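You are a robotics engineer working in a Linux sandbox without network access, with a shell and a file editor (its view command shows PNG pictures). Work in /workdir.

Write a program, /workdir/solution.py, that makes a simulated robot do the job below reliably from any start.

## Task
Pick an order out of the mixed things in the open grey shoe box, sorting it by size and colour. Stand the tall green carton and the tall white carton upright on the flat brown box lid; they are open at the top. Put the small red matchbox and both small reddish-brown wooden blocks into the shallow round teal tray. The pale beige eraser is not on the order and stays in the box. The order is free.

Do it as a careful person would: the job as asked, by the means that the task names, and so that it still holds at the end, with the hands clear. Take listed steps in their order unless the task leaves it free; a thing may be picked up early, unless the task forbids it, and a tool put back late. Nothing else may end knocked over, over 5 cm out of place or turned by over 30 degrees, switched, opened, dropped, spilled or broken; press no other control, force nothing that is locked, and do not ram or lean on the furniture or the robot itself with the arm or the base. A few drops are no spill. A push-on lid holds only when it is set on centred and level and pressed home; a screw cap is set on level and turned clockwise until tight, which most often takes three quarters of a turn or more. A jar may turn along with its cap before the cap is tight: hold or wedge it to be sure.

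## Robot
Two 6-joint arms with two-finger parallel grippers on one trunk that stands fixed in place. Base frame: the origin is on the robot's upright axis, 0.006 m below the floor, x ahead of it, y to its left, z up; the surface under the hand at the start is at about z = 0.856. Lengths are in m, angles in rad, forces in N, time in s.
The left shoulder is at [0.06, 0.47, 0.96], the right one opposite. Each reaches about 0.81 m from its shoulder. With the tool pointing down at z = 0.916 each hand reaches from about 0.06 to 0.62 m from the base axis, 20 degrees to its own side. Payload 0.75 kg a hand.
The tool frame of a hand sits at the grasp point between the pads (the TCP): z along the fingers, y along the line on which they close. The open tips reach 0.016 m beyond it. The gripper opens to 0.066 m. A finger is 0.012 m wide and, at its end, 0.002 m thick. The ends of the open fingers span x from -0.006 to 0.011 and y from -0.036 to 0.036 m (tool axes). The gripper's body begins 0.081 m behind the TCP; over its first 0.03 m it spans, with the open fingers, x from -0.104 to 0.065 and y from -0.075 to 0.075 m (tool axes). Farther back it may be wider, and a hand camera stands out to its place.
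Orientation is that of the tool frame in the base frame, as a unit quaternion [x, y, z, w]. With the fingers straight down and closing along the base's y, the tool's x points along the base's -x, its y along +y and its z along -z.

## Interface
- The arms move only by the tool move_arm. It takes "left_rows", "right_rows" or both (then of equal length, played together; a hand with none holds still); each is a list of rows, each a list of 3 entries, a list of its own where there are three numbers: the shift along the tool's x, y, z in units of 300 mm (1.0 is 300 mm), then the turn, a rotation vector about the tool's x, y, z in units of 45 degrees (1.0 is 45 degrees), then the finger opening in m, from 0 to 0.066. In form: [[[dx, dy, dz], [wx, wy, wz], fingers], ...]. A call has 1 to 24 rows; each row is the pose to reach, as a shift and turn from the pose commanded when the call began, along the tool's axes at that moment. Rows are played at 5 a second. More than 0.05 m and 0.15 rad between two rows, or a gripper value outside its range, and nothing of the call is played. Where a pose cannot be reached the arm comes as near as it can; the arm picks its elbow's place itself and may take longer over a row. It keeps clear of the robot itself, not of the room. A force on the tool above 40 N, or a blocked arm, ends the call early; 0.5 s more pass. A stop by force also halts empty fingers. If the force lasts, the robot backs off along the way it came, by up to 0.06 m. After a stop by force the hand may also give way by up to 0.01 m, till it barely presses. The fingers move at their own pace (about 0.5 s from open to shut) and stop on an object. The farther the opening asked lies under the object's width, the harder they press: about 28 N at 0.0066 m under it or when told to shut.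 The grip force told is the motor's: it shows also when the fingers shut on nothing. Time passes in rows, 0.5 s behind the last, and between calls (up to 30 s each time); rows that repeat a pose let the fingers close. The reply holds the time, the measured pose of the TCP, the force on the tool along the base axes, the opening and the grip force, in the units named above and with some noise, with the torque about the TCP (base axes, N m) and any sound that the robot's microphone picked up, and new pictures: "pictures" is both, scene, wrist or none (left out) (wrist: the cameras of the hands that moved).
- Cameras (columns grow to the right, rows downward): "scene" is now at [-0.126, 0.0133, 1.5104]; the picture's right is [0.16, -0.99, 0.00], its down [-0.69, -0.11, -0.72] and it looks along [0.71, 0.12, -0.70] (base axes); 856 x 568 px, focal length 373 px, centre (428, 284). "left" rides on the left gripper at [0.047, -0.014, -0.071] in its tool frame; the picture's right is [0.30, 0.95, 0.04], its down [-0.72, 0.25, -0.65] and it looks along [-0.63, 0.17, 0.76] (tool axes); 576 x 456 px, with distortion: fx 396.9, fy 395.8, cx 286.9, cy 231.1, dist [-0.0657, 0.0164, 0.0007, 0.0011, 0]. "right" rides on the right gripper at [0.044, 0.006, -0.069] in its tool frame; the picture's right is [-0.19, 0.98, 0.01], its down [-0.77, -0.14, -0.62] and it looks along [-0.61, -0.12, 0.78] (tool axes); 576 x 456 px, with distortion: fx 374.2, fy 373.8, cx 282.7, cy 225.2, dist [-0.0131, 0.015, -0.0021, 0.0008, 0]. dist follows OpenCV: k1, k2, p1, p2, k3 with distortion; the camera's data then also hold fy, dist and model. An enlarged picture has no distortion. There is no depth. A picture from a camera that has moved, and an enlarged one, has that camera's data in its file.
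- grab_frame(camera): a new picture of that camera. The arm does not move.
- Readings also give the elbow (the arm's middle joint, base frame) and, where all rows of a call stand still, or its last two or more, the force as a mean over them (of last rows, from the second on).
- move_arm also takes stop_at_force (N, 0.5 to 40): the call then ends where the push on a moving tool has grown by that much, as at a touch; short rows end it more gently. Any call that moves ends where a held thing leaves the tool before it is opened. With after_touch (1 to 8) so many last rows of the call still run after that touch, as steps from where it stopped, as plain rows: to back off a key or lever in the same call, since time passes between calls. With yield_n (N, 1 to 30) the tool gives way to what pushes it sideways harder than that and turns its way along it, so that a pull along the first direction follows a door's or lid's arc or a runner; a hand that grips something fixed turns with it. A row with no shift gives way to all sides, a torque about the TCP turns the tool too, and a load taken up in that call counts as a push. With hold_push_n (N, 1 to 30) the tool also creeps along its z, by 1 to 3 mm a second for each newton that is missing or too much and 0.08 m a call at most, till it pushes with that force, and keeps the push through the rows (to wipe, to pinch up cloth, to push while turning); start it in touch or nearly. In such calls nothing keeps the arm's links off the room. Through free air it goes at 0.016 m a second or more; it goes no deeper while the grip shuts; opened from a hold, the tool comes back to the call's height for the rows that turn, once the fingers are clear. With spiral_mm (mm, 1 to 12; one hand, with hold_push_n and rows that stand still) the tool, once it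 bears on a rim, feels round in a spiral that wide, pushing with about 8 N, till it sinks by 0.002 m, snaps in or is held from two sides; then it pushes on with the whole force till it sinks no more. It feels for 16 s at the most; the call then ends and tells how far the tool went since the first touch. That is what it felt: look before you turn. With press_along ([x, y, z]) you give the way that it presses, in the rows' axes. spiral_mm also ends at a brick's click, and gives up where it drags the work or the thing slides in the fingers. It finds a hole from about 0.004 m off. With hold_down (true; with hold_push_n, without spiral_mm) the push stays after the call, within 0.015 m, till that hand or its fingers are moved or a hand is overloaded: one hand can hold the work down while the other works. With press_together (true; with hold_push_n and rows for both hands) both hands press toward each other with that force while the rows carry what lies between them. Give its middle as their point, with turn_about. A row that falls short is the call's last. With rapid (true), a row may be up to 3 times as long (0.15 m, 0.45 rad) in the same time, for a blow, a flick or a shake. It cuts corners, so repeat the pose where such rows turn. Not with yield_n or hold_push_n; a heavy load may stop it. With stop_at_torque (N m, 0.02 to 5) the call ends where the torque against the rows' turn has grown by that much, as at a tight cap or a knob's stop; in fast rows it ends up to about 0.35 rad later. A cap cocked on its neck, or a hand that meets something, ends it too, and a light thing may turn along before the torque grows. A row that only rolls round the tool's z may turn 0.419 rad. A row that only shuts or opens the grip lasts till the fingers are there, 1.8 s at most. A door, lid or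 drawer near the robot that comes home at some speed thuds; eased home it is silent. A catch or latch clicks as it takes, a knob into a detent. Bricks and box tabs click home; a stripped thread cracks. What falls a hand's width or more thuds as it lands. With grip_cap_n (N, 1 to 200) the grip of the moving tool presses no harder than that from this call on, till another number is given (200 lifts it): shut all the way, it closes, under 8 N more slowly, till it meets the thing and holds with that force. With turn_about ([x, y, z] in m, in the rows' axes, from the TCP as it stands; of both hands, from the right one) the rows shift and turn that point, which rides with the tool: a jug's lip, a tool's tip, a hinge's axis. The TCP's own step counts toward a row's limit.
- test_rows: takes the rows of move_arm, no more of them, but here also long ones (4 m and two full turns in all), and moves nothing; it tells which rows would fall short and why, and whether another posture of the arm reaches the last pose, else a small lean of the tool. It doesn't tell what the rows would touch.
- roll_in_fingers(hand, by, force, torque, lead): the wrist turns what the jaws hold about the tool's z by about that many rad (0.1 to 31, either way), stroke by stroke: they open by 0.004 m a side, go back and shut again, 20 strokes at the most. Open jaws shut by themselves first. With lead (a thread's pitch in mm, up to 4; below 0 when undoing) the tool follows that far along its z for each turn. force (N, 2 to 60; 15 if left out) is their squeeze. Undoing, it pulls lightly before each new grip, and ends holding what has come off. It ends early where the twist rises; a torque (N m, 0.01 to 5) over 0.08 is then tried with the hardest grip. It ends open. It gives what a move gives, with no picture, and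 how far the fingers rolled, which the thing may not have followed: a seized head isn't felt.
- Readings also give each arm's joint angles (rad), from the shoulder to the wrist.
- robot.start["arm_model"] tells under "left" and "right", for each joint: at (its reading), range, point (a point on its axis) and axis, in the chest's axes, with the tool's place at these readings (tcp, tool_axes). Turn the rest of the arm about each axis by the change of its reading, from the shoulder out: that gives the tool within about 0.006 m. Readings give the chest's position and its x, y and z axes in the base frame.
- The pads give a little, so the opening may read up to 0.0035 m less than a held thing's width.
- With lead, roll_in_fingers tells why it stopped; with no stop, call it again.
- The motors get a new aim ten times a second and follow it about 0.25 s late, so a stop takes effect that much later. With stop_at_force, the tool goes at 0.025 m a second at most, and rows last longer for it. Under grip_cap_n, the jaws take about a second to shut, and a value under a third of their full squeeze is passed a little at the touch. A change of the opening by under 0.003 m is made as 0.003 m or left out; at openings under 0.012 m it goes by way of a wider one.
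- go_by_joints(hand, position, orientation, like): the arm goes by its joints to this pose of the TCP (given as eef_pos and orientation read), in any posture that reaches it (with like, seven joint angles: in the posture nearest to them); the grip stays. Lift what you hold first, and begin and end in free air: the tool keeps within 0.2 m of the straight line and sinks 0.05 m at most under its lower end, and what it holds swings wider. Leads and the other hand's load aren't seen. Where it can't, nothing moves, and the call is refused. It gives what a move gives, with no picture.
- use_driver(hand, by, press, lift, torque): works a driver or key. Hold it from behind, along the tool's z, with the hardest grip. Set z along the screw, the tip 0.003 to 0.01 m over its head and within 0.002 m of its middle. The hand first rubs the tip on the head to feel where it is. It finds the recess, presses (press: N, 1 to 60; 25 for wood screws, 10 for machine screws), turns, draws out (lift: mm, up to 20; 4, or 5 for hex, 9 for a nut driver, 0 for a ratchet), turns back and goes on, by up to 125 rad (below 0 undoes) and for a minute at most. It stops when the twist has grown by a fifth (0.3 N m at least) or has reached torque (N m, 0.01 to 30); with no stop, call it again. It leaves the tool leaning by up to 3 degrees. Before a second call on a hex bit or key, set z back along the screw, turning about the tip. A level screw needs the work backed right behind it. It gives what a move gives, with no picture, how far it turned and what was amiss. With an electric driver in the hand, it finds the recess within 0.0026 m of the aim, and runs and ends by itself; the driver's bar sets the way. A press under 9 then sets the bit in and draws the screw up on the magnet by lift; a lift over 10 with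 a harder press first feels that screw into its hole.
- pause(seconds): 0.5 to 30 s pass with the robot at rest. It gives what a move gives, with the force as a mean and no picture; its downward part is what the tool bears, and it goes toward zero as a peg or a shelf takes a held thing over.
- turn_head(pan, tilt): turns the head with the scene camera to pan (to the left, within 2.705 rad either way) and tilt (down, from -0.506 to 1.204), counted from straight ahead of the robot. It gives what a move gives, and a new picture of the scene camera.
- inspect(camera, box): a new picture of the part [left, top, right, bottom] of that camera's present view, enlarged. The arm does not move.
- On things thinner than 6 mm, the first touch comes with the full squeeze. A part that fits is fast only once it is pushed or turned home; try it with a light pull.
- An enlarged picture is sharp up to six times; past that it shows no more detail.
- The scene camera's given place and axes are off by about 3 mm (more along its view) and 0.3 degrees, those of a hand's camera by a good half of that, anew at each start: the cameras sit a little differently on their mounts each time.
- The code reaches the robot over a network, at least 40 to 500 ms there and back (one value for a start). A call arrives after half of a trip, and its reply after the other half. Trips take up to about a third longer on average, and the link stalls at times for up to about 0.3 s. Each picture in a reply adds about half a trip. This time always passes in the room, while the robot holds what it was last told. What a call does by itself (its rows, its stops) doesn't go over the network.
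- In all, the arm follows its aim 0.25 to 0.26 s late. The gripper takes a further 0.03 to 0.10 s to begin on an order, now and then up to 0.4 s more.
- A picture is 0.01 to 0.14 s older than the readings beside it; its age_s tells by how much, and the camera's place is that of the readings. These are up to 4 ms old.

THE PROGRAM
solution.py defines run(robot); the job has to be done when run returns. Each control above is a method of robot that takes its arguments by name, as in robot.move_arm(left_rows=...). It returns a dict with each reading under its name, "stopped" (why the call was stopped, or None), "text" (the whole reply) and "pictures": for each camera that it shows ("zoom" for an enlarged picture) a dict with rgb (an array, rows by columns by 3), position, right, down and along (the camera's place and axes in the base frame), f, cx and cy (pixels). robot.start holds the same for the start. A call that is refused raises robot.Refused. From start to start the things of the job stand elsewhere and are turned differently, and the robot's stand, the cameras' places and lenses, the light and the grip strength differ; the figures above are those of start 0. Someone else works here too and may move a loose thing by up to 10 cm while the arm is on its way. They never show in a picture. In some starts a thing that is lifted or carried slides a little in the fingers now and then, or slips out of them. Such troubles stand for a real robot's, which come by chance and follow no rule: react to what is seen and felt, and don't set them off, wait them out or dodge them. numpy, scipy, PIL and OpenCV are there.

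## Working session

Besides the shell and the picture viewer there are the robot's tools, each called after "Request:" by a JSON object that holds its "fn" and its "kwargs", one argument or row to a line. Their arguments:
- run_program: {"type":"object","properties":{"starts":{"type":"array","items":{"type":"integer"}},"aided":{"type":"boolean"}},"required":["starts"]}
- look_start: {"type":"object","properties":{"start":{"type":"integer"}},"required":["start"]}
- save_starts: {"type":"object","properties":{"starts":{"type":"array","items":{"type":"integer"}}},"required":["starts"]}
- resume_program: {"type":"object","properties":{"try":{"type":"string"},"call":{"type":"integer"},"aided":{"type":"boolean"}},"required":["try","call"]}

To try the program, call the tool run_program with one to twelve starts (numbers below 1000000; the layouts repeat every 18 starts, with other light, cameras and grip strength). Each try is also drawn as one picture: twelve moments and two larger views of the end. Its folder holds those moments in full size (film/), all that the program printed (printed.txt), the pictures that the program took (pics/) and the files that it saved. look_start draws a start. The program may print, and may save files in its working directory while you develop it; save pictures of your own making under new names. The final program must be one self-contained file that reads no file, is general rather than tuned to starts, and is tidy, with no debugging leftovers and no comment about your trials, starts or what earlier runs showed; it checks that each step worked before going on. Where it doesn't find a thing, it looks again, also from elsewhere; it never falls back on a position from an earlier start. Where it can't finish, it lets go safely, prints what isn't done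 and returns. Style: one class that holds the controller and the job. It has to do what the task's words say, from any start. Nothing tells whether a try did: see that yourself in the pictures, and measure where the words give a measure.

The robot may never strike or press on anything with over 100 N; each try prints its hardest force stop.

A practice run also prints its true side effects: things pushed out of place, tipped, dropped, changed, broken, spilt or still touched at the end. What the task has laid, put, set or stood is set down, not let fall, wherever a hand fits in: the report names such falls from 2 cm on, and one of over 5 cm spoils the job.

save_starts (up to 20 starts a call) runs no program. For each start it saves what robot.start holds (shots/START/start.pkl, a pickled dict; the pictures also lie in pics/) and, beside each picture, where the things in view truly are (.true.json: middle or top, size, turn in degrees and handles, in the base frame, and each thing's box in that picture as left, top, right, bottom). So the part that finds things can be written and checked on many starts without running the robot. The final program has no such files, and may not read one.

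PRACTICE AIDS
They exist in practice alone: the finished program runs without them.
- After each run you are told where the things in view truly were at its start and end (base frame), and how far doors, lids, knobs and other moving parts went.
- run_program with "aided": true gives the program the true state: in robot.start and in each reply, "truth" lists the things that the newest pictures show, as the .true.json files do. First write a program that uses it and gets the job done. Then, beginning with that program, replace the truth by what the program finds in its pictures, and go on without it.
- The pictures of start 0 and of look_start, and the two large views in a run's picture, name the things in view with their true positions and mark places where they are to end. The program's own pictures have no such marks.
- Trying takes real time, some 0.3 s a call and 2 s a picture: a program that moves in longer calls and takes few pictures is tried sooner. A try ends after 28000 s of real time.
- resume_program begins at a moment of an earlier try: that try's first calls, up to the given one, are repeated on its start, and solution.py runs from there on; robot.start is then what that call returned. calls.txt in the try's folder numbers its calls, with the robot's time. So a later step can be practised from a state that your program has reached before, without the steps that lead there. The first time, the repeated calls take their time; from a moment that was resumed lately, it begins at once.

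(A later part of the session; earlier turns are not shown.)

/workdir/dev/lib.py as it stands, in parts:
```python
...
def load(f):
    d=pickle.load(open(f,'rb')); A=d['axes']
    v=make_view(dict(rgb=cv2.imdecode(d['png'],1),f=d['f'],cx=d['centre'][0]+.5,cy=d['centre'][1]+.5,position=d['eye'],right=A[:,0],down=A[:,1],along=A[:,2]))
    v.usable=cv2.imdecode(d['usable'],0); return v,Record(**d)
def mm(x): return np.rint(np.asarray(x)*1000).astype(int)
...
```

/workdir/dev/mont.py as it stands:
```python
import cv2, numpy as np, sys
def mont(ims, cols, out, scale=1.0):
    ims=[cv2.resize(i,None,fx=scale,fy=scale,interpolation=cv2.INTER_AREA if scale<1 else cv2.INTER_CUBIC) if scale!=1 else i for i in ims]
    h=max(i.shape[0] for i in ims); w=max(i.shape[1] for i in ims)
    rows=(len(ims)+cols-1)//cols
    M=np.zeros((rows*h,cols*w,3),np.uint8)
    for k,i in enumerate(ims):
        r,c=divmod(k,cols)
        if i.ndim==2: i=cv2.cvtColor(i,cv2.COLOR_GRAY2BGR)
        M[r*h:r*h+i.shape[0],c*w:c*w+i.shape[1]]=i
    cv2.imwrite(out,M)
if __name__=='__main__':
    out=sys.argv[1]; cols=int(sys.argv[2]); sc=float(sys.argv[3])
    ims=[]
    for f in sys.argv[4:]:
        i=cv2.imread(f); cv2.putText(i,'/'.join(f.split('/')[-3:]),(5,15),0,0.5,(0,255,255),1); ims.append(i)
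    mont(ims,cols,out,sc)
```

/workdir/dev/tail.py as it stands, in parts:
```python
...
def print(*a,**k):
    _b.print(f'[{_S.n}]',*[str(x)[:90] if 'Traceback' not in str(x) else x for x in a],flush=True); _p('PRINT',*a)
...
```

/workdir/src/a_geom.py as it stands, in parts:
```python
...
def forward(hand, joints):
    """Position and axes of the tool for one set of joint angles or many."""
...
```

Request:
{"fn": "run_program", "kwargs": {
  "starts": [13,17,7,2,3]
}}

```text
start 13: the program ran to its end; ended at 392 s after 174 calls; force stops 0; side effects: none; picture: runs/012_start13/film.png
truly, at the start (base frame, m): pasta box middle [0.472, 0.123, 0.952], turned -175.0 degrees; box lid middle [0.436, 0.348, 0.863], turned -85.0 degrees; fragrant rice box middle [0.474, 0.044, 0.934], turned -169.0 degrees; matchbox middle [0.484, -0.055, 0.857], turned 125.0 degrees; teal lid top [0.486, -0.373, 0.85], turned -179.0 degrees; cedar block middle [0.528, -0.018, 0.859], turned 109.0 degrees; cedar block middle [0.421, -0.058, 0.859], turned -86.0 degrees; shoe box middle [0.472, 0.008, 0.906], turned -85.0 degrees; suede eraser middle [0.527, -0.108, 0.86], turned -85.0 degrees; tub lid middle [0.486, -0.373, 0.856], turned -179.0 degrees; left table drawer middle [0.514, 0.19, 0.745], slid to 0.0 (shut 0.0, open 0.32)
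truly, at the end (base frame, m): pasta box middle [0.437, 0.403, 0.983], turned -176.0 degrees; box lid middle [0.436, 0.348, 0.863], turned -85.0 degrees; fragrant rice box middle [0.446, 0.29, 0.965], turned -168.0 degrees; matchbox middle [0.466, -0.42, 0.857], turned 124.0 degrees; teal lid top [0.479, -0.383, 0.85], turned -178.0 degrees; cedar block middle [0.528, -0.383, 0.859], turned 124.0 degrees; cedar block middle [0.464, -0.346, 0.859], turned -101.0 degrees; tub lid middle [0.479, -0.383, 0.856], turned -178.0 degrees
truly, parts that move: left table drawer slides from 0 (shut) to 320 (open) mm: 0 at the start, 0 to 0 on the way, 0 at the end; shoe tongue turns from 0 (shut) to 60 (open) degrees: -1.1 at the start, -1.1 to 0.1 on the way, -1.1 at the end; right eyelet flap turns from 0 (shut) to 95 (open) degrees: -0.4 at the start, -0.4 to -0.4 on the way, -0.4 at the end; left eyelet flap turns from 0 (shut) to 95 (open) degrees: -0.6 at the start, -0.6 to -0.6 on the way, -0.6 at the end; shoe tongue turns from 0 (shut) to 60 (open) degrees: -1.1 at the start, -1.1 to -1.1 on the way, -1.1 at the end; shoe tongue turns from 0 (shut) to 60 (open) degrees: -0.3 at the start, -0.3 to -0.3 on the way, -0.3 at the end; shoe tongue turns from 0 (shut) to 60 (open) degrees: 0.1 at the start, 0.1 to 0.1 on the way, 0.1 at the end; shoe tongue turns from 0 (shut) to 60 (open) degrees: 0 at the start, 0 to 0 on the way, 0 at the end
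[174] The order is complete.

start 17: the program ran to its end; ended at 1092 s after 402 calls; force stops 2, the hardest at 40 N; side effects: none; picture: runs/012_start17/film.png
truly, at the start (base frame, m): pasta box middle [0.347, -0.057, 0.956], turned -20.0 degrees; box lid middle [0.349, 0.164, 0.872], turned -92.0 degrees; fragrant rice box middle [0.349, -0.139, 0.95], turned 178.0 degrees; teal lid top [0.327, -0.471, 0.858], turned -112.0 degrees; cedar block middle [0.409, -0.224, 0.869], turned 70.0 degrees; cedar block middle [0.346, -0.211, 0.869], turned -150.0 degrees; tub lid middle [0.327, -0.471, 0.865], turned -112.0 degrees; suede eraser middle [0.383, -0.293, 0.868], turned -92.0 degrees; serving spoon middle [0.529, -0.54, 0.921], turned -90.0 degrees; shoe box middle [0.342, -0.171, 0.915], turned -92.0 degrees; drinking glass middle [0.614, -0.448, 0.91], turned -92.0 degrees; steel bowl middle [0.611, -0.569, 0.981], turned -92.0 degrees; wooden stirring paddle middle [0.616, -0.497, 0.92], turned -92.0 degrees; lace end middle [0.624, -0.259, 0.911]; shoe tongue middle [0.65, -0.241, 0.948], turned to -1.1 degrees (shut 0.0, open 60.0); lace end middle [0.682, -0.368, 0.911]
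truly, at the end (base frame, m): pasta box middle [0.35, 0.215, 0.987], turned -21.0 degrees; box lid middle [0.349, 0.164, 0.872], turned -92.0 degrees; fragrant rice box middle [0.316, -0.117, 0.95], turned 133.0 degrees; matchbox middle [0.31, -0.427, 0.865], turned -121.0 degrees; teal lid top [0.323, -0.464, 0.858], turned -112.0 degrees; cedar block middle [0.311, -0.508, 0.869], turned 62.0 degrees; cedar block middle [0.373, -0.466, 0.869], turned -138.0 degrees; tub lid middle [0.323, -0.464, 0.865], turned -112.0 degrees; serving spoon middle [0.529, -0.54, 0.921], turned -90.0 degrees; steel bowl middle [0.611, -0.569, 0.981], turned -92.0 degrees; suede eraser middle [0.384, -0.296, 0.868], turned -92.0 degrees; drinking glass middle [0.614, -0.448, 0.91], turned -92.0 degrees; wooden stirring paddle middle [0.616, -0.497, 0.92], turned -92.0 degrees; mesh scourer middle [0.534, -0.666, 0.9]; shoe box middle [0.343, -0.174, 0.915], turned -92.0 degrees; plastic salad plate middle [0.679, -0.613, 0.97], turned -92.0 degrees
truly, parts that move: shoe tongue turns from 0 (shut) to 60 (open) degrees: -1.1 at the start, -1.1 to 0.1 on the way, 0.1 at the end; shoe tongue turns from 0 (shut) to 60 (open) degrees: -1.1 at the start, -1.1 to -1.1 on the way, -1.1 at the end; shoe tongue turns from 0 (shut) to 60 (open) degrees: -1.1 at the start, -1.1 to -1.1 on the way, -1.1 at the end; right table drawer slides from 0 (shut) to 320 (open) mm: 0 at the start, 0 to 0 on the way, 0 at the end; left table drawer slides from 0 (shut) to 320 (open) mm: 0 at the start, 0 to 0 on the way, 0 at the end; right eyelet flap turns from 0 (shut) to 95 (open) degrees: -0.4 at the start, -0.4 to -0.4 on the way, -0.4 at the end; shoe tongue turns from 0 (shut) to 60 (open) degrees: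 -0.3 at the start, -0.3 to -0.3 on the way, -0.3 at the end; shoe tongue turns from 0 (shut) to 60 (open) degrees: 0 at the start, 0 to 0 on the way, 0 at the end
[95] Setback: move_arm was refused: row 1 steps farther than a row can; nothing moved
[111] Setback: the fingers do not get down around the white carton
[127] Setback: the left arm stopped: out of reach
[143] Setback: the fingers do not get down around the white carton
[187] Setback: the fingers do not get down around the white carton
[228] Setback: the matchbox is not where it was
[278] Setback: the right arm stopped: stopped in row 5 (right hand): the force on the tool passed its lim
[332] Setback: the fingers do not get down around the white carton
[348] Setback: the fingers do not get down around the white carton
[364] Setback: the fingers do not get down around the white carton
[380] Setback: the fingers do not get down around the white carton
[396] Setback: the fingers do not get down around the white carton
[401] Not done: the white carton is not seen on the lid.

start 7: the program ran to its end; ended at 455 s after 199 calls; force stops 0; side effects: none; picture: runs/012_start7/film.png
truly, at the start (base frame, m): pasta box middle [0.339, 0.015, 0.961], turned 174.0 degrees; box lid middle [0.343, 0.237, 0.872], turned -93.0 degrees; fragrant rice box middle [0.346, -0.071, 0.946], turned -179.0 degrees; matchbox middle [0.34, -0.131, 0.866], turned 179.0 degrees; teal lid top [0.358, -0.432, 0.858], turned -167.0 degrees; cedar block middle [0.407, -0.153, 0.868], turned 107.0 degrees; cedar block middle [0.284, -0.154, 0.868], turned 97.0 degrees; shoe box middle [0.336, -0.105, 0.915], turned -91.0 degrees; suede eraser middle [0.377, -0.226, 0.868], turned -91.0 degrees; tub lid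 middle [0.358, -0.432, 0.865], turned -167.0 degrees; left table drawer middle [0.399, 0.071, 0.754], slid to 0.0 (shut 0.0, open 0.32); lace end middle [0.618, -0.19, 0.911]; shoe tongue middle [0.644, -0.172, 0.948], turned to -1.1 degrees (shut 0.0, open 60.0); left sneaker's shoelace middle [0.596, -0.031, 0.882]; drinking glass middle [0.61, -0.379, 0.909], turned -92.0 degrees; serving spoon middle [0.525, -0.472, 0.921], turned -89.0 degrees
truly, at the end (base frame, m): pasta box middle [0.346, 0.29, 0.992], turned 174.0 degrees; box lid middle [0.344, 0.237, 0.872], turned -93.0 degrees; fragrant rice box middle [0.341, 0.179, 0.977], turned 180.0 degrees; matchbox middle [0.403, -0.43, 0.866], turned 134.0 degrees; teal lid top [0.36, -0.432, 0.858], turned -167.0 degrees; cedar block middle [0.345, -0.467, 0.868], turned 153.0 degrees; cedar block middle [0.338, -0.401, 0.868], turned 67.0 degrees; serving spoon middle [0.525, -0.472, 0.921], turned -89.0 degrees; tub lid middle [0.36, -0.432, 0.865], turned -167.0 degrees; steel bowl middle [0.609, -0.5, 0.981], turned -91.0 degrees; mesh scourer middle [0.533, -0.598, 0.9]; table spoon middle [0.541, -0.454, 0.877], turned -92.0 degrees; fork middle [0.553, -0.447, 0.876], turned 89.0 degrees; wooden stirring paddle middle [0.612, -0.428, 0.92], turned -91.0 degrees; drinking glass middle [0.61, -0.379, 0.909], turned -92.0 degrees; suede eraser middle [0.381, -0.23, 0.868], turned -91.0 degrees
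truly, parts that move: left table drawer slides from 0 (shut) to 320 (open) mm: 0 at the start, 0 to 0 on the way, 0 at the end; shoe tongue turns from 0 (shut) to 60 (open) degrees: -1.1 at the start, -1.1 to 0.1 on the way, -1.1 at the end; right eyelet flap turns from 0 (shut) to 95 (open) degrees: -0.4 at the start, -0.4 to -0.4 on the way, -0.4 at the end; shoe tongue turns from 0 (shut) to 60 (open) degrees: -1.1 at the start, -1.1 to -1.1 on the way, -1.1 at the end; shoe tongue turns from 0 (shut) to 60 (open) degrees: -0.3 at the start, -0.3 to -0.3 on the way, -0.3 at the end; shoe tongue turns from 0 (shut) to 60 (open) degrees: -1.1 at the start, -1.1 to -1.1 on the way, -1.1 at the end; right table drawer slides from 0 (shut) to 320 (open) mm: 0 at the start, 0 to 0 on the way, 0 at the end
[199] The order is complete.

start 2: the program ran to its end; ended at 502 s after 220 calls; force stops 1, the hardest at 40 N; side effects: none; picture: runs/012_start2/film.png
truly, at the start (base frame, m): pasta box middle [0.363, -0.01, 0.936], turned 175.0 degrees; box lid middle [0.351, 0.206, 0.859], turned -87.0 degrees; fragrant rice box middle [0.376, -0.092, 0.935], turned -178.0 degrees; matchbox middle [0.377, -0.19, 0.852], turned -63.0 degrees; teal lid top [0.38, -0.483, 0.845], turned -68.0 degrees; cedar block middle [0.444, -0.174, 0.855], turned 94.0 degrees; cedar block middle [0.318, -0.171, 0.855], turned 92.0 degrees; shoe box middle [0.371, -0.129, 0.901], turned -87.0 degrees; suede eraser middle [0.422, -0.247, 0.855], turned -87.0 degrees; left table drawer middle [0.422, 0.052, 0.74], slid to 0.0 (shut 0.0, open 0.32); tub lid middle [0.38, -0.483, 0.851], turned -68.0 degrees; left sneaker's shoelace middle [0.633, -0.025, 0.869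]
truly, at the end (base frame, m): pasta box middle [0.352, 0.261, 0.967], turned 175.0 degrees; box lid middle [0.351, 0.206, 0.859], turned -87.0 degrees; fragrant rice box middle [0.36, 0.118, 0.966], turned -138.0 degrees; matchbox middle [0.407, -0.484, 0.852], turned -50.0 degrees; teal lid top [0.371, -0.484, 0.845], turned -68.0 degrees; cedar block middle [0.35, -0.443, 0.855], turned 49.0 degrees; cedar block middle [0.347, -0.521, 0.855], turned 31.0 degrees; tub lid middle [0.371, -0.484, 0.851], turned -68.0 degrees; serving spoon middle [0.586, -0.481, 0.907], turned -85.0 degrees; steel bowl middle [0.671, -0.504, 0.967], turned -87.0 degrees; suede eraser middle [0.423, -0.245, 0.855], turned -88.0 degrees; table spoon middle [0.601, -0.462, 0.864], turned -88.0 degrees; mesh scourer middle [0.602, -0.606, 0.886]; fork middle [0.612, -0.454, 0.863], turned 93.0 degrees; drinking glass middle [0.664, -0.383, 0.896], turned -87.0 degrees; wooden stirring paddle middle [0.67, -0.432, 0.907], turned -87.0 degrees
truly, parts that move: left table drawer slides from 0 (shut) to 320 (open) mm: 0 at the start, 0 to 0 on the way, 0 at the end; shoe tongue turns from 0 (shut) to 60 (open) degrees: -1.1 at the start, -1.1 to 0.1 on the way, -1.1 at the end; right eyelet flap turns from 0 (shut) to 95 (open) degrees: -0.4 at the start, -0.4 to -0.4 on the way, -0.4 at the end; shoe tongue turns from 0 (shut) to 60 (open) degrees: -1.1 at the start, -1.1 to -1.1 on the way, -1.1 at the end; shoe tongue turns from 0 (shut) to 60 (open) degrees: -0.2 at the start, -0.2 to -0.2 on the way, -0.2 at the end; shoe tongue turns from 0 (shut) to 60 (open) degrees: -1.1 at the start, -1.1 to -1.1 on the way, -1.1 at the end; left eyelet flap turns from 0 (shut) to 95 (open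) degrees: -0.5 at the start, -0.5 to -0.5 on the way, -0.5 at the end; shoe tongue turns from 0 (shut) to 60 (open) degrees: 0 at the start, 0 to 0 on the way, 0 at the end
[100] Setback: the right arm stopped: out of reach
[120] Setback: the fingers have missed the matchbox
[217] The order is complete.

start 3: the program ran to its end; ended at 838 s after 322 calls; force stops 29, the hardest at 40 N; side effects: none; picture: runs/012_start3/film.png
truly, at the start (base frame, m): pasta box middle [0.373, -0.012, 0.962], turned 167.0 degrees; box lid middle [0.397, 0.206, 0.875], turned -95.0 degrees; fragrant rice box middle [0.363, -0.098, 0.947], turned 165.0 degrees; matchbox middle [0.381, -0.192, 0.868], turned -11.0 degrees; teal lid top [0.338, -0.46, 0.861], turned -51.0 degrees; cedar block middle [0.445, -0.167, 0.87], turned -83.0 degrees; cedar block middle [0.316, -0.175, 0.87], turned -105.0 degrees; suede eraser middle [0.412, -0.253, 0.871], turned -93.0 degrees; shoe box middle [0.374, -0.131, 0.917], turned -93.0 degrees; tub lid middle [0.338, -0.46, 0.867], turned -51.0 degrees; drinking glass middle [0.64, -0.413, 0.912], turned -93.0 degrees; lace end middle [0.654, -0.225, 0.913]; serving spoon middle [0.553, -0.503, 0.923], turned -91.0 degrees; shoe tongue middle [0.68, -0.206, 0.951], turned to -1.1 degrees (shut 0.0, open 60.0); wooden stirring paddle middle [0.641, -0.462, 0.923], turned -93.0 degrees; steel bowl middle [0.635, -0.534, 0.983], turned -93.0 degrees
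truly, at the end (base frame, m): pasta box middle [0.405, 0.26, 0.993], turned 166.0 degrees; box lid middle [0.397, 0.206, 0.875], turned -95.0 degrees; fragrant rice box middle [0.357, -0.024, 0.947], turned -179.0 degrees; matchbox middle [0.382, -0.459, 0.868], turned -3.0 degrees; teal lid top [0.339, -0.463, 0.861], turned -50.0 degrees; cedar block middle [0.329, -0.497, 0.87], turned -67.0 degrees; cedar block middle [0.314, -0.419, 0.87], turned -135.0 degrees; tub lid middle [0.339, -0.463, 0.867], turned -50.0 degrees; serving spoon middle [0.553, -0.503, 0.923], turned -91.0 degrees; steel bowl middle [0.635, -0.534, 0.983], turned -93.0 degrees; table spoon middle [0.569, -0.485, 0.88], turned -94.0 degrees; suede eraser middle [0.413, -0.252, 0.871], turned -93.0 degrees; mesh scourer middle [0.556, -0.629, 0.902]; plastic tumbler middle [0.637, -0.534, 0.94], turned -93.0 degrees; fork middle [0.581, -0.479, 0.879], turned 88.0 degrees; drinking glass middle [0.64, -0.413, 0.912], turned -93.0 degrees
truly, parts that move: shoe tongue turns from 0 (shut) to 60 (open) degrees: -1.1 at the start, -1.1 to 0.1 on the way, -1.1 at the end; right table drawer slides from 0 (shut) to 320 (open) mm: 0 at the start, 0 to 0 on the way, 0 at the end; left table drawer slides from 0 (shut) to 320 (open) mm: 0 at the start, 0 to 0 on the way, 0 at the end; left eyelet flap turns from 0 (shut) to 95 (open) degrees: -0.5 at the start, -0.5 to -0.5 on the way, -0.5 at the end; shoe tongue turns from 0 (shut) to 60 (open) degrees: -1.1 at the start, -1.1 to -1.1 on the way, -1.1 at the end; shoe tongue turns from 0 (shut) to 60 (open) degrees: -1.1 at the start, -1.1 to -1.1 on the way, -1.1 at the end; right eyelet flap turns from 0 (shut) to 95 (open) degrees: -0.4 at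 the start, -0.4 to -0.4 on the way, -0.4 at the end; shoe tongue turns from 0 (shut) to 60 (open) degrees: -0.3 at the start, -0.3 to -0.3 on the way, -0.3 at the end
[65] Setback: move_arm was refused: row 1 steps farther than a row can; nothing moved
[81] Setback: the fingers do not get down around the white carton
[97] Setback: the fingers do not get down around the white carton
[113] Setback: the fingers do not get down around the white carton
[117] Setback: the left arm stopped: stopped in row 5 (left hand): the force on the tool passed its limit
[198] Setback: nothing is found that a hand can take to the tray
[203] Setback: nothing is found that a hand can take to the tray
[208] Setback: nothing is found that a hand can take to the tray
[213] Setback: nothing is found that a hand can take to the tray
[218] Setback: nothing is found that a hand can take to the tray
[263] Setback: the fingers do not get down around the white carton
[267] Setback: the left arm stopped: stopped in row 7 (left hand): the force on the tool passed its limit
[268] Setback: the right arm stopped: stopped in row 2 (left hand): the force on the tool passed its limi
[272] Setback: the left arm stopped: stopped in row 17 (left hand): the force on the tool passed its limi
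[282] Setback: the fingers do not get down around the white carton
[286] Setback: the left arm stopped: stopped in row 6 (left hand): the force on the tool passed its limit
[313] Setback: the left arm stopped: stopped in row 22 (left hand): the force on the tool passed its limi
[321] Not done: the green carton is not seen on the lid; the white carton is not seen on the lid
```

```bash
cd /workdir && sed -n 1,140p runs/012_start3/log.txt | cut -c1-220
```

```text
[ 10  15] survey box[ 372 -127  862] y-3 s[220 320 120] m0.85
[ 10  15] survey lid[392 208 861] y-4 s[208 307  35] m0.89
[ 10  15] survey tray[ 339 -457  862] y-0 s[208 208  21] m0.85
[ 10  15] survey green carton[397  -9 866] y-13 s[120  56 177] m0.85
[ 10  15] survey white carton[360 -95 866] y-15 s[115  48 171] m0.90
[ 13  25]   align [ -9  -2   9 -28 -49   1] 0.71
[ 15  29]   align [ -4  -4  -1  17 -10  12] 0.63
[ 15  29] calibrated left [ 22  -8   1 -53 -31  18  -5   0  -1]
[ 15  29] measured green carton[368  -8 866] y-15 s[107  50 205] m0.78
[ 15  29] measured white carton[362 -95 865] y-15 s[116  49 172] m0.88
[ 15  29] PLAN 0.5 left green carton g0.4 w50/66 [180   0  54] off[-10   0 156] back[  0   0 101] -> lid[396 264 897] tw0
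[ 19  48]   align [-3 -1  2  2 -3 10] 0.66
[ 19  48] again green carton[367  -9 868] y-13 s[107  50 206] m0.78 shift [-1 -1  2]
[ 20  50]   l [ 357   -7 1109] lag [-1  0  1] F [ 1 -3  7] M -0.14 w 66
[ 21  52]   l [ 357   -7 1092] lag [-1 -1  1] F [ 1 -4  7] M -0.03 w 66
[ 22  53]   l [ 357   -7 1075] lag [-1 -1  1] F [ 1 -3  7] M -0.15 w 66
[ 23  55]   l [ 358   -6 1057] lag [ 0  1 -1] F [ 2 -3  5] M 0.15 w 66
[ 24  57]   l [ 358   -6 1041] lag [0 1 0] F [ 0 -3  6] M -0.15 w 66
[ 25  58]   l [ 358   -6 1025] lag [0 0 1] F [ 1 -3  7] M -0.22 w 66
[ 26  60]   fingers left 0 0.0511 19.5
[ 27  62]   l [ 357   -6 1053] lag [-1  0  0] F [  0   0 -15] M 0.19 w 51
[ 28  65]   l [ 347   12 1176] lag [0 2 2] F [  4  -7 -10] M 0.11 w 51
[ 29  69]   l [ 386  267 1174] lag [-1  1  4] F [ 10 -13   5] M -0.19 w 51
[ 30  69] around False 0.89 0.80 0.87 0.78 0.87
[ 31  72]   l [ 387  267 1079] lag [0 1 3] F [0 0 4] M -0.06 w 51
[ 32  72] around False 0.87 0.83 0.86 0.78 0.87
[ 33  74]   l [ 387  267 1065] lag [0 1 1] F [0 0 5] M -0.05 w 51
[ 34  76]   l [ 386  267 1061] lag [-1  1  2] F [0 0 3] M -0.08 w 51
[ 35  78]   l [ 387  267 1057] lag [0 0 2] F [ 0 -1  4] M -0.06 w 51
[ 36  79]   l [ 387  266 1051] lag [0 0 2] F [0 1 4] M -0.0 w 51
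[ 37  81]   l [ 387  265 1051] lag [ 1 -1  6] F [-2 -2  6] M -0.31 w 51
[ 38  82]   l [ 388  266 1050] lag [ 1  0 10] F [ 0  0 11] M -0.12 w 51
[ 40  85]   fingers left 0.066 0.0659 0.0
[ 41  88]   l [ 386  268 1153] lag [-1  2  1] F [ 3  0 -9] M 0.07 w 66
[ 45 100] around False 0.87 0.84 0.85 0.83 0.87
[ 45 100] PLAN 1.3 left white carton g0.7 w49/66 [180   0  66] off[-10   0 129] back[-61   0  95] -> lid[388 151 897] tw0
[ 49 117]   align [-2  0  1 -1 -4  4] 0.93
[ 49 117] again white carton[363 -95 865] y-14 s[116  49 171] m0.89 shift [1 1 0]
[ 50 120]   l [ 303  -80 1072] lag [0 0 0] F [-4 23 -4] M 0.08 w 66
[ 51 121]   l [ 313  -83 1058] lag [0 0 1] F [-2  2  5] M -0.11 w 66
[ 52 123]   l [ 321  -86 1039] lag [-1 -1 -2] F [-2  2  4] M -0.13 w 66
[ 53 125]   l [ 331  -88 1025] lag [-2  0 -1] F [ 0 -5  6] M -0.13 w 66
[ 54 127]   l [ 342  -89 1008] lag [ 0  1 -1] F [-7 22 -1] M -0.13 w 66
[ 55 128]   l [353 -92 993] lag [ 0  1 -1] F [-7 23  0] M -0.15 w 66
[ 56 130]   fingers left 0 0.0474 20.6
[ 57 132]   l [ 353  -92 1001] lag [  1  -1 -23] F [  4 -17 -22] M 0.16 w 47
[ 58 134] TEXT ['stopped in row 5 (left hand): the force on the tool passed its limit at 40 N (the readings are from after the stop); the commanded pose is now the measured one'] [[1.31, 0.72, 1.08, -1.14, 1.08, -1.58]]
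[ 59 136] TEXT ['stopped in row 6 (left hand): the force on the tool passed its limit at 40 N (the readings are from after the stop); the commanded pose is now the measured one'] [[1.31, 0.72, 1.07, -1.14, 1.09, -1.59]]
[ 60 137] TEXT ['stopped in row 7 (left hand): the force on the tool passed its limit at 40 N (the readings are from after the stop); the commanded pose is now the measured one'] [[1.31, 0.72, 1.08, -1.14, 1.08, -1.59]]
[ 61 139] TEXT ['stopped in row 6 (left hand): the force on the tool passed its limit at 40 N (the readings are from after the stop); the commanded pose is now the measured one'] [[1.31, 0.72, 1.08, -1.15, 1.09, -1.59]]
[ 62 140] TEXT ['stopped in row 4 (left hand): the force on the tool passed its limit at 40 N (the readings are from after the stop); the commanded pose is now the measured one'] [[1.31, 0.72, 1.08, -1.15, 1.08, -1.57]]
[ 64 143]   fingers left 0.066 0.0655 0.0
[ 65 146]   l [ 296  -77 1110] lag [ 1  2 15] F [ 1  0 -9] M 0.13 w 66
[ 65 146] PRINT Setback: move_arm was refused: row 1 steps farther than a row can; nothing moved
[ 69 158] around False 0.88 0.85 0.85 0.85 0.79
[ 69 158] PLAN 2.0 left white carton g1.7 w49/66 [180   0  72] off[-10   0 135] back[-64   0  89] -> lid[388 151 897] tw15
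[ 72 173]   l [ 289  -76 1104] lag [-1  1 16] F [ 0 -5  7] M -0.1 w 66
[ 73 174]   align [ 0  0  0  0 -3  1] 0.87
[ 73 174] again white carton[362 -95 864] y-14 s[116  49 171] m0.90 shift [ 0 -1 -1]
[ 74 177]   l [ 300  -78 1086] lag [ 0  2 14] F [-1 -3  4] M -0.09 w 66
[ 75 179]   l [ 289  -73 1101] lag [-1  1 13] F [  4 -26   1] M 0.09 w 66
[ 76 180]   l [ 288  -79 1104] lag [ 0  2 16] F [-2 24 -6] M 0.09 w 66
[ 77 182]   l [ 290  -69 1100] lag [-1  1 13] F [  0 -17  -2] M -0.04 w 66
[ 78 184]   l [ 288  -82 1103] lag [ 1  4 15] F [-2 25 -5] M 0.09 w 66
[ 80 186]   fingers left 0.066 0.0655 0.0
[ 81 189]   l [ 224  -60 1211] lag [-2  6 18] F [  1   8 -10] M 0.12 w 66
[ 81 189] PRINT Setback: the fingers do not get down around the white carton
[ 85 202] around False 0.87 0.84 0.85 0.86 0.85
[ 85 202] PLAN 2.3 left white carton g1.5 w49/66 [180   3  60] off[-10   4 122] back[-59   5 102] -> lid[388 151 897] tw15
[ 88 216]   l [ 296  -69 1104] lag [-2  1 17] F [ 1 -5  8] M -0.13 w 66
[ 89 217]   align [ 1  0 -1  0 -2  3] 0.92
[ 89 217] again white carton[362 -96 864] y-15 s[116  49 171] m0.88 shift [0 0 0]
[ 90 220]   l [ 307  -70 1084] lag [ 0  2 13] F [ 0 -8  6] M -0.25 w 66
[ 91 221]   l [ 299  -64 1102] lag [ 0  1 15] F [  5 -24   2] M 0.15 w 66
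[ 92 223]   l [ 296  -70 1104] lag [-1  3 16] F [-4 25 -8] M 0.12 w 66
[ 93 224]   l [ 298  -60 1100] lag [-2  1 13] F [  4 -27   5] M -0.21 w 66
[ 94 226]   l [ 297  -74 1104] lag [ 1  3 16] F [-3 25 -7] M 0.16 w 66
[ 96 229]   fingers left 0.066 0.0655 0.0
[ 97 232]   l [ 240  -50 1221] lag [-2  5 14] F [ -1  29 -17] M 0.22 w 66
[ 97 232] PRINT Setback: the fingers do not get down around the white carton
[100 244]   l [ 330  476 1186] lag [0 6 6] F [10  0 10] M -0.29 w 66
[101 244] around False 0.87 0.84 0.85 0.86 0.88
[101 244] PLAN 2.9 left white carton g1.4 w49/66 [180   0  60] off[-10   0 122] back[-59   0 102] -> lid[388 151 897] tw0
[104 259]   l [ 294  -76 1106] lag [-1  2 19] F [ 2 -8  8] M -0.14 w 66
[105 260]   align [ 0 -1  0 -1 -2  1] 0.93
[105 260] again white carton[362 -96 864] y-14 s[116  49 171] m0.89 shift [0 0 0]
[106 263]   l [ 305  -80 1084] lag [ 0  2 14] F [ 0 -5  7] M -0.21 w 66
[107 264]   l [ 297  -74 1101] lag [ 0  1 14] F [  7 -28   4] M 0.07 w 66
[108 266]   l [ 294  -80 1102] lag [ 0  3 14] F [-4 26 -8] M 0.07 w 66
[109 267]   l [ 296  -70 1101] lag [-1  1 14] F [  4 -28   5] M -0.14 w 66
[110 269]   l [ 293  -85 1104] lag [ 0  2 17] F [-4 27 -8] M 0.14 w 66
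[112 272]   fingers left 0.066 0.0655 0.0
[113 275]   l [ 236  -65 1223] lag [-1  4 15] F [1 2 2] M -0.07 w 66
[113 275] PRINT Setback: the fingers do not get down around the white carton
[114 278] TEXT ['stopped in row 11 (left hand): the force on the tool passed its limit at 40 N (the readings are from after the stop); the commanded pose is now the measured one'] [[1.23, 0.68, 0.1, -0.79, 1.79, -1.71]]
[115 279] TEXT ['stopped in row 5 (left hand): the force on the tool passed its limit at 40 N (the readings are from after the stop); the commanded pose is now the measured one'] [[1.26, 0.68, 0.09, -0.81, 1.79, -1.78]]
[116 281] TEXT ['stopped in row 5 (left hand): the force on the tool passed its limit at 40 N (the readings are from after the stop); the commanded pose is now the measured one'] [[1.25, 0.65, 0.12, -0.8, 1.78, -1.74]]
[117 283] TEXT ['stopped in row 5 (left hand): the force on the tool passed its limit at 40 N (the readings are from after the stop); the commanded pose is now the measured one'] [[1.25, 0.65, 0.13, -0.8, 1.77, -1.74]]
[117 283] PRINT Setback: the left arm stopped: stopped in row 5 (left hand): the force on the tool passed its limit at 40 N (the readings are from after the stop); the commanded pose is now the measured one
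[118 283] small:
[119 285] TEXT ['stopped in row 4 (left hand): the force on the tool passed its limit at 40 N (the readings are from after the stop); the commanded pose is now the measured one'] [[1.25, 0.64, 0.1, -0.81, 1.8, -1.76]]
[120 288] TEXT ['stopped in row 8 (left hand): the force on the tool passed its limit at 40 N (the readings are from after the stop); the commanded pose is now the measured one'] [[1.2, 0.62, 0.11, -0.78, 1.8, -1.65]]
[131 335]   align [-2 -6  0 17 28 22] 0.63
[135 349]   align [ 2 -1  2 13  0 -3] 0.75
[135 349] calibrated right [-7 -1 -2 32 21 -4  4 -4 -1]
[137 354]   align [0 1 3 3 1 0] 0.75
[137 354] small: block[ 315 -173  866] y76 s[48 29 19] m0.96 block[ 441 -163  866] y-82 s[47 28 19] m0.85 matchbox[ 379 -189  865] y-11 s[50 28 13] m0.84
[137 354] small: eraser[ 411 -249  866] y-92 s[53 27 19] m0.85
[137 354] PLAN 3.2 right matchbox g2.2 w50/66 [-80   0   8] off[ 1 -4 16] back[ 0  0 49] -> tray[ 381 -457  866] tw0
[140 374]   align [0 0 0 0 0 0] 0.00
[140 374] again matchbox[ 380 -188  866] y-11 s[50 28 13] m0.92 shift [0 1 0]
[141 376]   r [ 380 -193  920] lag [ 0 -1 -2] F [4 2 7] M -0.36 w 66
[142 378]   r [ 379 -193  912] lag [ 0  0 -3] F [3 1 6] M -0.32 w 66
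[143 379]   r [ 378 -193  903] lag [-1 -1 -3] F [4 2 6] M -0.2 w 66
[144 380]   r [ 380 -192  897] lag [ 0  0 -2] F [2 2 7] M -0.24 w 66
[145 382]   r [ 379 -193  890] lag [ 0 -1  0] F [6 5 8] M -0.09 w 66
[146 383]   r [ 381 -193  888] lag [ 2 -1  6] F [ 3  0 17] M -0.09 w 66
[147 385]   fingers right 0 0.0511 9.4
[148 387]   r [ 378 -191  905] lag [-1  1 -6] F [ -1   0 -10] M 0.34 w 51
[149 390]   r [ 379 -191 1024] lag [ 0  2 -6] F [ 0  0 -9] M 0.21 w 51
[150 393]   r [ 381 -460 1028] lag [ 1  2 -2] F [12  2  3] M 0.35 w 51
[151 393] around False 0.85 0.85 0.85 0.86 0.88
[152 396]   r [ 381 -463  909] lag [ 1 -1 -2] F [2 0 6] M -0.37 w 51
[153 396] around False 0.84 0.85 0.77 0.86 0.88
[154 398]   r [ 380 -461  892] lag [-1  0 -2] F [ 2 -1  6] M -0.25 w 51
[155 400]   r [ 379 -461  887] lag [-2  0 -2] F [0 0 8] M -0.3 w 50
[156 402]   r [ 382 -461  885] lag [1 1 1] F [-4 -1 11] M 0.04 w 50
[157 403]   r [ 382 -461  881] lag [2 1 2] F [ 3  0 16] M -0.45 w 50
[158 406]   r [ 384 -461  880] lag [3 0 6] F [ 3 -1 25] M -0.22 w 49
[160 408]   fingers right 0.066 0.0659 0.1
[161 410]   r [ 381 -460  925] lag [-2  0 -5] F [  0  -1 -10] M 0.36 w 66
[163 413] around False 0.85 0.84 0.76 0.86 0.88
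[164 413] small: matchbox[ 383 -454  866] y-3 s[49 28 13] m0.94
[166 420]   align [ 0  1 -2 -4  8 -3] 0.72
[166 420] small: block[ 316 -175  866] y75 s[51 30 20] m0.81 block[ 442 -164  866] y-84 s[48 29 19] m0.73
[166 420] small: eraser[ 409 -249  866] y-93 s[54 27 20] m0.78
[166 420] PLAN 3.7 right block g2.3 w51/66 [ 90 -10  -8] off[-2  2 23] back[-9  0 50] -> tray[ 318 -421  866] tw-30
[170 440]   align [0 0 0 0 0 0] 0.00
[170 440] again block[ 322 -173  865] y75 s[51 30 20] m0.62 shift [6 1 0]
[171 442]   r [ 316 -182  926] lag [-2  0 -4] F [-7 -6  1] M 0.27 w 66
```

View /workdir/runs/012_start3/film.png

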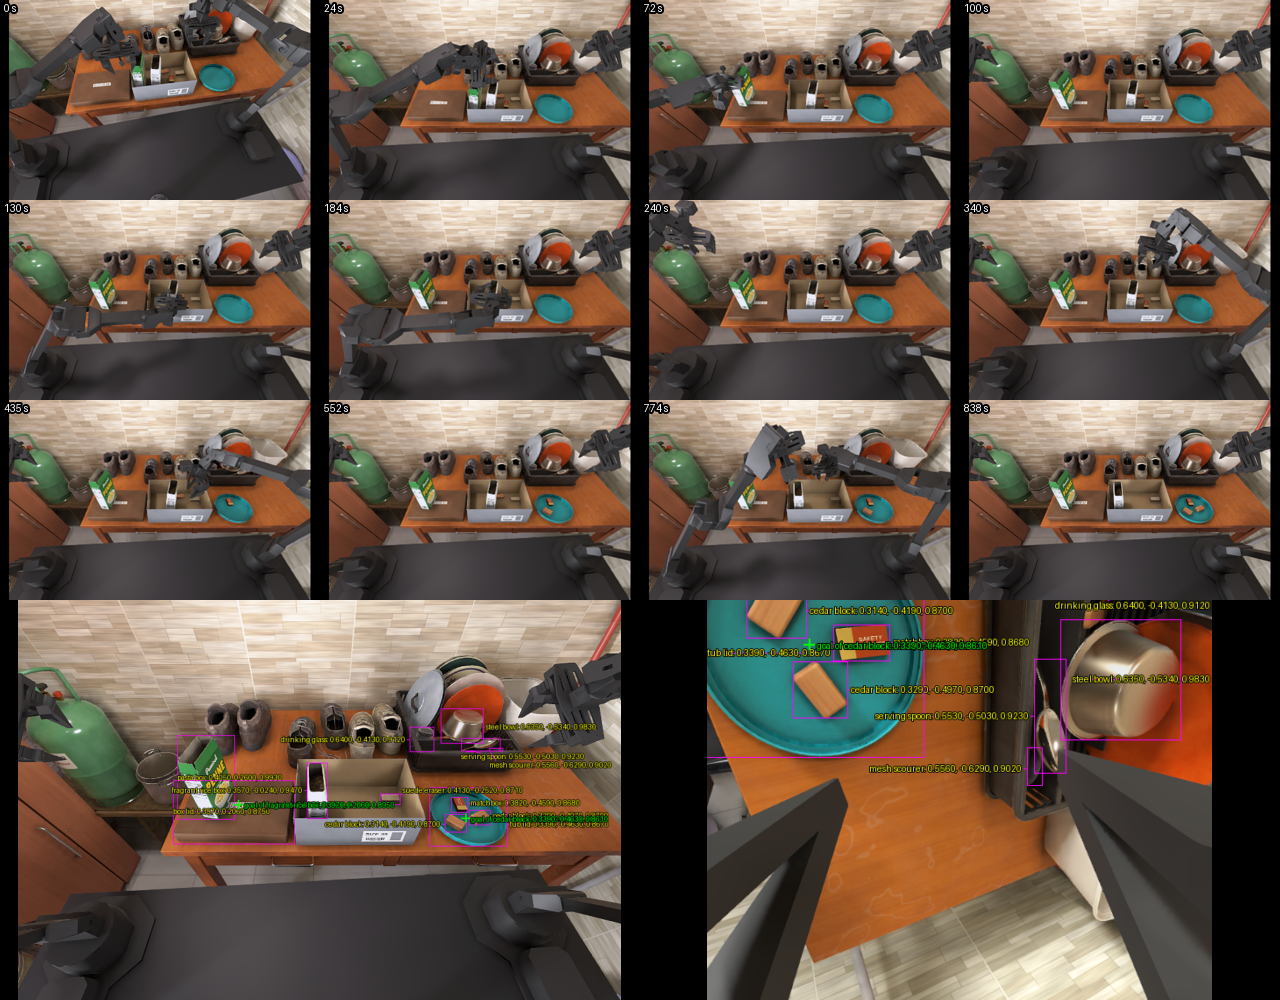

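```bash
cd /workdir && cat > dev/mv.py <<'E'
import sys; sys.path.insert(0,'dev')
from lib import *
L=pickle.load(open(sys.argv[1]+'/moves.pkl','rb')); a,b=map(int,sys.argv[2:4])
for e in L:
    if a<=e['n']<=b: print(e['n'],e['hand'][0],'q',np.round(e['q'],2).tolist(),'q-cmd',mm(e['q']-e['cmd']),'tcp',mm(forward(e['hand'],e['q'])[0]),'cmd',mm(forward(e['hand'],e['cmd'])[0]),'F',np.rint(e['F']).astype(int),'M',np.round(e['M'],2).tolist(),int(e['laden']))
E
python3 dev/mv.py runs/012_start3 26 31; python3 dev/mv.py runs/012_start3 54 72; sed -n 55,68p runs/012_start3/calls.txt | cut -c1-250; grep -n "PLAN\|PRINT\|TEXT" runs/012_start17/log.txt | cut -c1-250 | head -40
```

```text
26 l q [1.23, 0.41, 1.41, -0.92, 1.01, -1.71] q-cmd [-1  4  2  2  0  3] tcp [ 371    6 1011] cmd [ 370    6 1014] F [ 2 -5  7] M [0.09, 0.15, 0.33] 0
27 l q [1.23, 0.39, 1.35, -0.87, 1.06, -1.8] q-cmd [-1 62 25 11 -6  4] tcp [ 369    6 1039] cmd [ 369    9 1083] F [  0   0 -15] M [-0.21, -0.08, -0.27] 1
28 l q [1.24, 0.26, 1.18, -0.83, 1.19, -1.95] q-cmd [-4 58 19 20  4 -4] tcp [ 359   20 1162] cmd [ 356   30 1202] F [  4  -7 -10] M [-0.05, 0.29, -0.04] 1
29 l q [0.73, -0.38, 1.86, -0.5, 0.9, -2.45] q-cmd [ 0 41 -1 13 14 -7] tcp [ 393  273 1162] cmd [ 388  278 1179] F [ 10 -13   5] M [0.27, 0.33, 0.26] 1
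31 l q [0.73, -0.35, 2.16, -0.72, 0.65, -2.16] q-cmd [ -2   3   1  18  10 -14] tcp [ 394  277 1068] cmd [ 395  276 1072] F [0 0 4] M [0.14, 0.34, 0.25] 1
54 l q [1.33, 0.69, 1.11, -1.15, 1.1, -1.57] q-cmd [ 3  5 13 12  8 -6] tcp [361 -75 993] cmd [ 363  -78 1003] F [-7 22 -1] M [0.16, 0.12, 0.37] 0
55 l q [1.31, 0.72, 1.11, -1.17, 1.07, -1.54] q-cmd [ 2  5 15  7  4 -1] tcp [371 -77 977] cmd [373 -80 987] F [-7 23  0] M [0.17, 0.08, 0.33] 0
56 l q [1.31, 0.72, 1.1, -1.17, 1.07, -1.54] q-cmd [ 2  6 10  7  4 -5] tcp [372 -78 979] cmd [373 -80 987] F [-5 12  1] M [0.26, -0.21, 0.24] 0
57 l q [1.31, 0.73, 1.07, -1.14, 1.09, -1.6] q-cmd [  0 113  16  13   0   4] tcp [372 -78 985] cmd [ 371  -73 1062] F [  4 -17 -22] M [-0.18, -0.08, -0.34] 1
58 l q [1.31, 0.72, 1.08, -1.14, 1.08, -1.58] q-cmd [  1  14 -16  47  14 -43] tcp [370 -78 981] cmd [373 -78 990] F [-2 11 -4] M [-0.17, -0.05, -0.37] 1
59 l q [1.31, 0.72, 1.07, -1.14, 1.09, -1.59] q-cmd [  1  14 -27  42  21 -48] tcp [371 -78 985] cmd [373 -78 990] F [-2 14 -5] M [-0.18, -0.03, -0.35] 1
60 l q [1.31, 0.72, 1.08, -1.14, 1.08, -1.59] q-cmd [  1  14 -23  40  15 -52] tcp [371 -79 984] cmd [373 -78 990] F [-3 14 -5] M [-0.12, -0.05, -0.34] 1
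61 l q [1.31, 0.72, 1.08, -1.15, 1.09, -1.59] q-cmd [  1  14 -23  31  21 -47] tcp [372 -78 986] cmd [373 -78 990] F [ 2 -4 -1] M [0.14, -0.13, 0.1] 1
62 l q [1.31, 0.72, 1.08, -1.15, 1.08, -1.57] q-cmd [ 1 87 -2 12  6 -1] tcp [372 -79 985] cmd [ 372  -75 1039] F [ 2 -5  0] M [0.11, -0.12, 0.04] 1
63 l q [1.31, 0.72, 1.08, -1.15, 1.08, -1.57] q-cmd [ 0 27  6 11 -1  4] tcp [371 -79 984] cmd [ 372  -79 1004] F [  5 -17  -5] M [-0.04, 0.29, 0.01] 0
64 l q [1.31, 0.72, 1.08, -1.16, 1.08, -1.57] q-cmd [ 0 27  6  0 -1  0] tcp [372 -79 986] cmd [ 372  -79 1004] F [  5 -23  -4] M [0.08, 0.11, 0.38] 0
65 l q [1.42, 0.55, 1.03, -1.09, 1.25, -1.73] q-cmd [-3 29  3 -7  0 -7] tcp [ 313  -66 1094] cmd [ 310  -63 1110] F [ 1  0 -9] M [-0.17, -0.14, -0.29] 0
66 l q [0.96, 0.18, 1.22, -0.75, 1.31, -0.71] q-cmd [  0  19 -10   7  -2 -15] tcp [ 446  151 1164] cmd [ 443  156 1170] F [ 11 -18   9] M [0.06, -0.13, -0.04] 0
67 l q [0.45, -0.16, 1.46, -0.33, 1.38, 0.36] q-cmd [-13  18 -16  22   0 -23] tcp [ 433  359 1177] cmd [ 429  361 1179] F [14 -7 10] M [-0.06, -0.23, -0.12] 0
68 l q [-0.07, -0.52, 1.73, 0.1, 1.46, 1.44] q-cmd [-38  19 -14  38   3 -40] tcp [ 336  469 1179] cmd [ 331  466 1179] F [10 -1 10] M [0.13, -0.22, 0.04] 0
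70 l q [0.43, -0.16, 1.45, -0.33, 1.4, 0.31] q-cmd [-23 -13   0  30   7 -18] tcp [ 435  366 1179] cmd [ 438  361 1176] F [-12   6 -11] M [0.03, 0.39, 0.12] 0
71 l q [0.97, 0.19, 1.21, -0.8, 1.32, -0.75] q-cmd [ -7 -17  -2  10   6 -10] tcp [ 447  151 1170] cmd [ 448  145 1163] F [-8 12 -6] M [0.08, 0.27, 0.26] 0
72 l q [1.44, 0.53, 1.14, -1.23, 1.23, -1.58] q-cmd [  1 -11 -16  -1  10  -8] tcp [ 308  -64 1088] cmd [ 308  -65 1076] F [ 0 -5  7] M [0.13, 0.12, 0.37] 0
55 128.5 s move_arm
56 130.3 s move_arm
57 132.3 s move_arm
58 133.7 s move_arm
59 135.5 s move_arm
60 137.3 s move_arm
61 138.9 s move_arm
62 140.4 s move_arm
63 141.9 s move_arm
64 142.9 s move_arm
65 145.7 s move_arm
66 150.1 s move_arm
67 154.3 s move_arm
68 158.5 s move_arm
11:[ 15  31] PLAN 0.6 left green carton g0.5 w54/66 [180   0  54] off[-10   0 153] back[ 0  0 93] -> lid[354 215 892] tw0
35:[ 44 105] PLAN 3.6 right white carton g0.3 w51/66 [180   0  24] off[ -7   0 136] back[ 0  0 96] -> box[349 -95 861] tw-30
62:[ 76 182] PLAN 1.0 left white carton g0.4 w51/66 [180   0  48] off[ -9   0 140] back[ 0  0 92] -> lid[349  73 892] tw0
73:[ 89 217] TEXT ['stopped in row 4 (left hand): the force on the tool passed its limit at 40 N (the readings are from after the stop); the commanded pose is now the measured one'] [[1.26, 0.53, 1.2, -0.63, 0.85, -2.05]]
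79:[ 95 229] PRINT Setback: move_arm was refused: row 1 steps farther than a row can; nothing moved
81:[ 99 243] PLAN 2.2 left white carton g1.8 w52/66 [180   0  54] off[-10   0 153] back[-41   0  80] -> lid[349  73 892] tw0
92:[111 277] PRINT Setback: the fingers do not get down around the white carton
94:[115 291] PLAN 2.4 left white carton g1.3 w52/66 [180   0  48] off[ -9   0 133] back[  0   0 100] -> lid[349  73 892] tw0
105:[127 325] TEXT ['left hand out of reach, approached as far as the arm can: row 15 (row 15: the arm is stretched; short by 0.013 m and 0.035 rad)'] [[1.27, 0.75, 0.2, -0.48, 1.43, -2.48]]
106:[127 325] PRINT Setback: the left arm stopped: out of reach
109:[131 339] PLAN 2.4 left white carton g2.3 w52/66 [180   0  54] off[-10   0 140] back[-47   0  93] -> lid[349  73 892] tw15
121:[143 374] PRINT Setback: the fingers do not get down around the white carton
124:[147 388] PLAN 3.6 right white carton g0.3 w52/66 [180   0  24] off[ -7   0 136] back[ 0  0 96] -> box[ 323 -114  861] tw-15
149:[175 457] PLAN 0.6 left white carton g0.4 w52/66 [180   0  48] off[ -9   0 141] back[ 0  0 92] -> lid[349  73 892] tw15
161:[187 494] PRINT Setback: the fingers do not get down around the white carton
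168:[194 516] PLAN 0.7 right block g0.6 w29/51 [ 10   0 -24] off[-1  0 18] back[-11  -2  53] -> tray[ 376 -477  861] tw0
196:[224 586] PLAN 2.8 right matchbox g2.1 w50/66 [90 -5  8] off[-1  4 19] back[-4  0 46] -> tray[ 310 -437  861] tw-15
199:[228 606] PRINT Setback: the matchbox is not where it was
205:[235 627] PLAN 5.0 right block g3.6 w29/51 [-10 -15 -24] off[-1  3 24] back[-8 14 47] -> tray[ 310 -509  861] tw0
234:[266 699] PLAN 4.7 right matchbox g2.7 w53/66 [-90   5 -16] off[-1  0 21] back[-4  0 45] -> tray[ 308 -434  861] tw-45
241:[275 726] TEXT ['stopped in row 5 (right hand): the force on the tool passed its limit at 40 N (the readings are from after the stop); the commanded pose is now the measured one'] [[0.74, 0.07, 2.07, 0.16, 1.22, -2.38]]
244:[278 731] PRINT Setback: the right arm stopped: stopped in row 5 (right hand): the force on the tool passed its limit at 40 N (the readings are from after the stop); the commanded pose is now the measured one
250:[285 752] PLAN 5.4 right matchbox g3.4 w52/65 [-90   5 -24] off[-1  1 21] back[-4 10 45] -> tray[ 308 -434  861] tw-30
280:[320 831] PLAN 1.2 left white carton g1.1 w52/66 [180   0  54] off[-10   0 140] back[ 0  0 93] -> lid[349  73 892] tw30
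292:[332 869] PRINT Setback: the fingers do not get down around the white carton
295:[336 884] PLAN 1.6 left white carton g1.4 w52/66 [180   0  48] off[ -9   0 133] back[  0   0 100] -> lid[349  73 892] tw15
307:[348 919] PRINT Setback: the fingers do not get down around the white carton
310:[352 934] PLAN 1.9 left white carton g1.8 w51/66 [180   0  54] off[-10   0 153] back[ 0  0 80] -> lid[349  73 892] tw15
322:[364 970] PRINT Setback: the fingers do not get down around the white carton
325:[368 984] PLAN 2.5 left white carton g2.3 w51/66 [180   0  48] off[ -9   0 148] back[ 0  0 85] -> lid[349  73 892] tw15
337:[380 1021] PRINT Setback: the fingers do not get down around the white carton
340:[384 1035] PLAN 3.3 left white carton g2.0 w51/66 [180   0  42] off[ -9   0 134] back[ 0  0 99] -> lid[349  73 892] tw15
352:[396 1076] PRINT Setback: the fingers do not get down around the white carton
356:[401 1090] PRINT Not done: the white carton is not seen on the lid.
```

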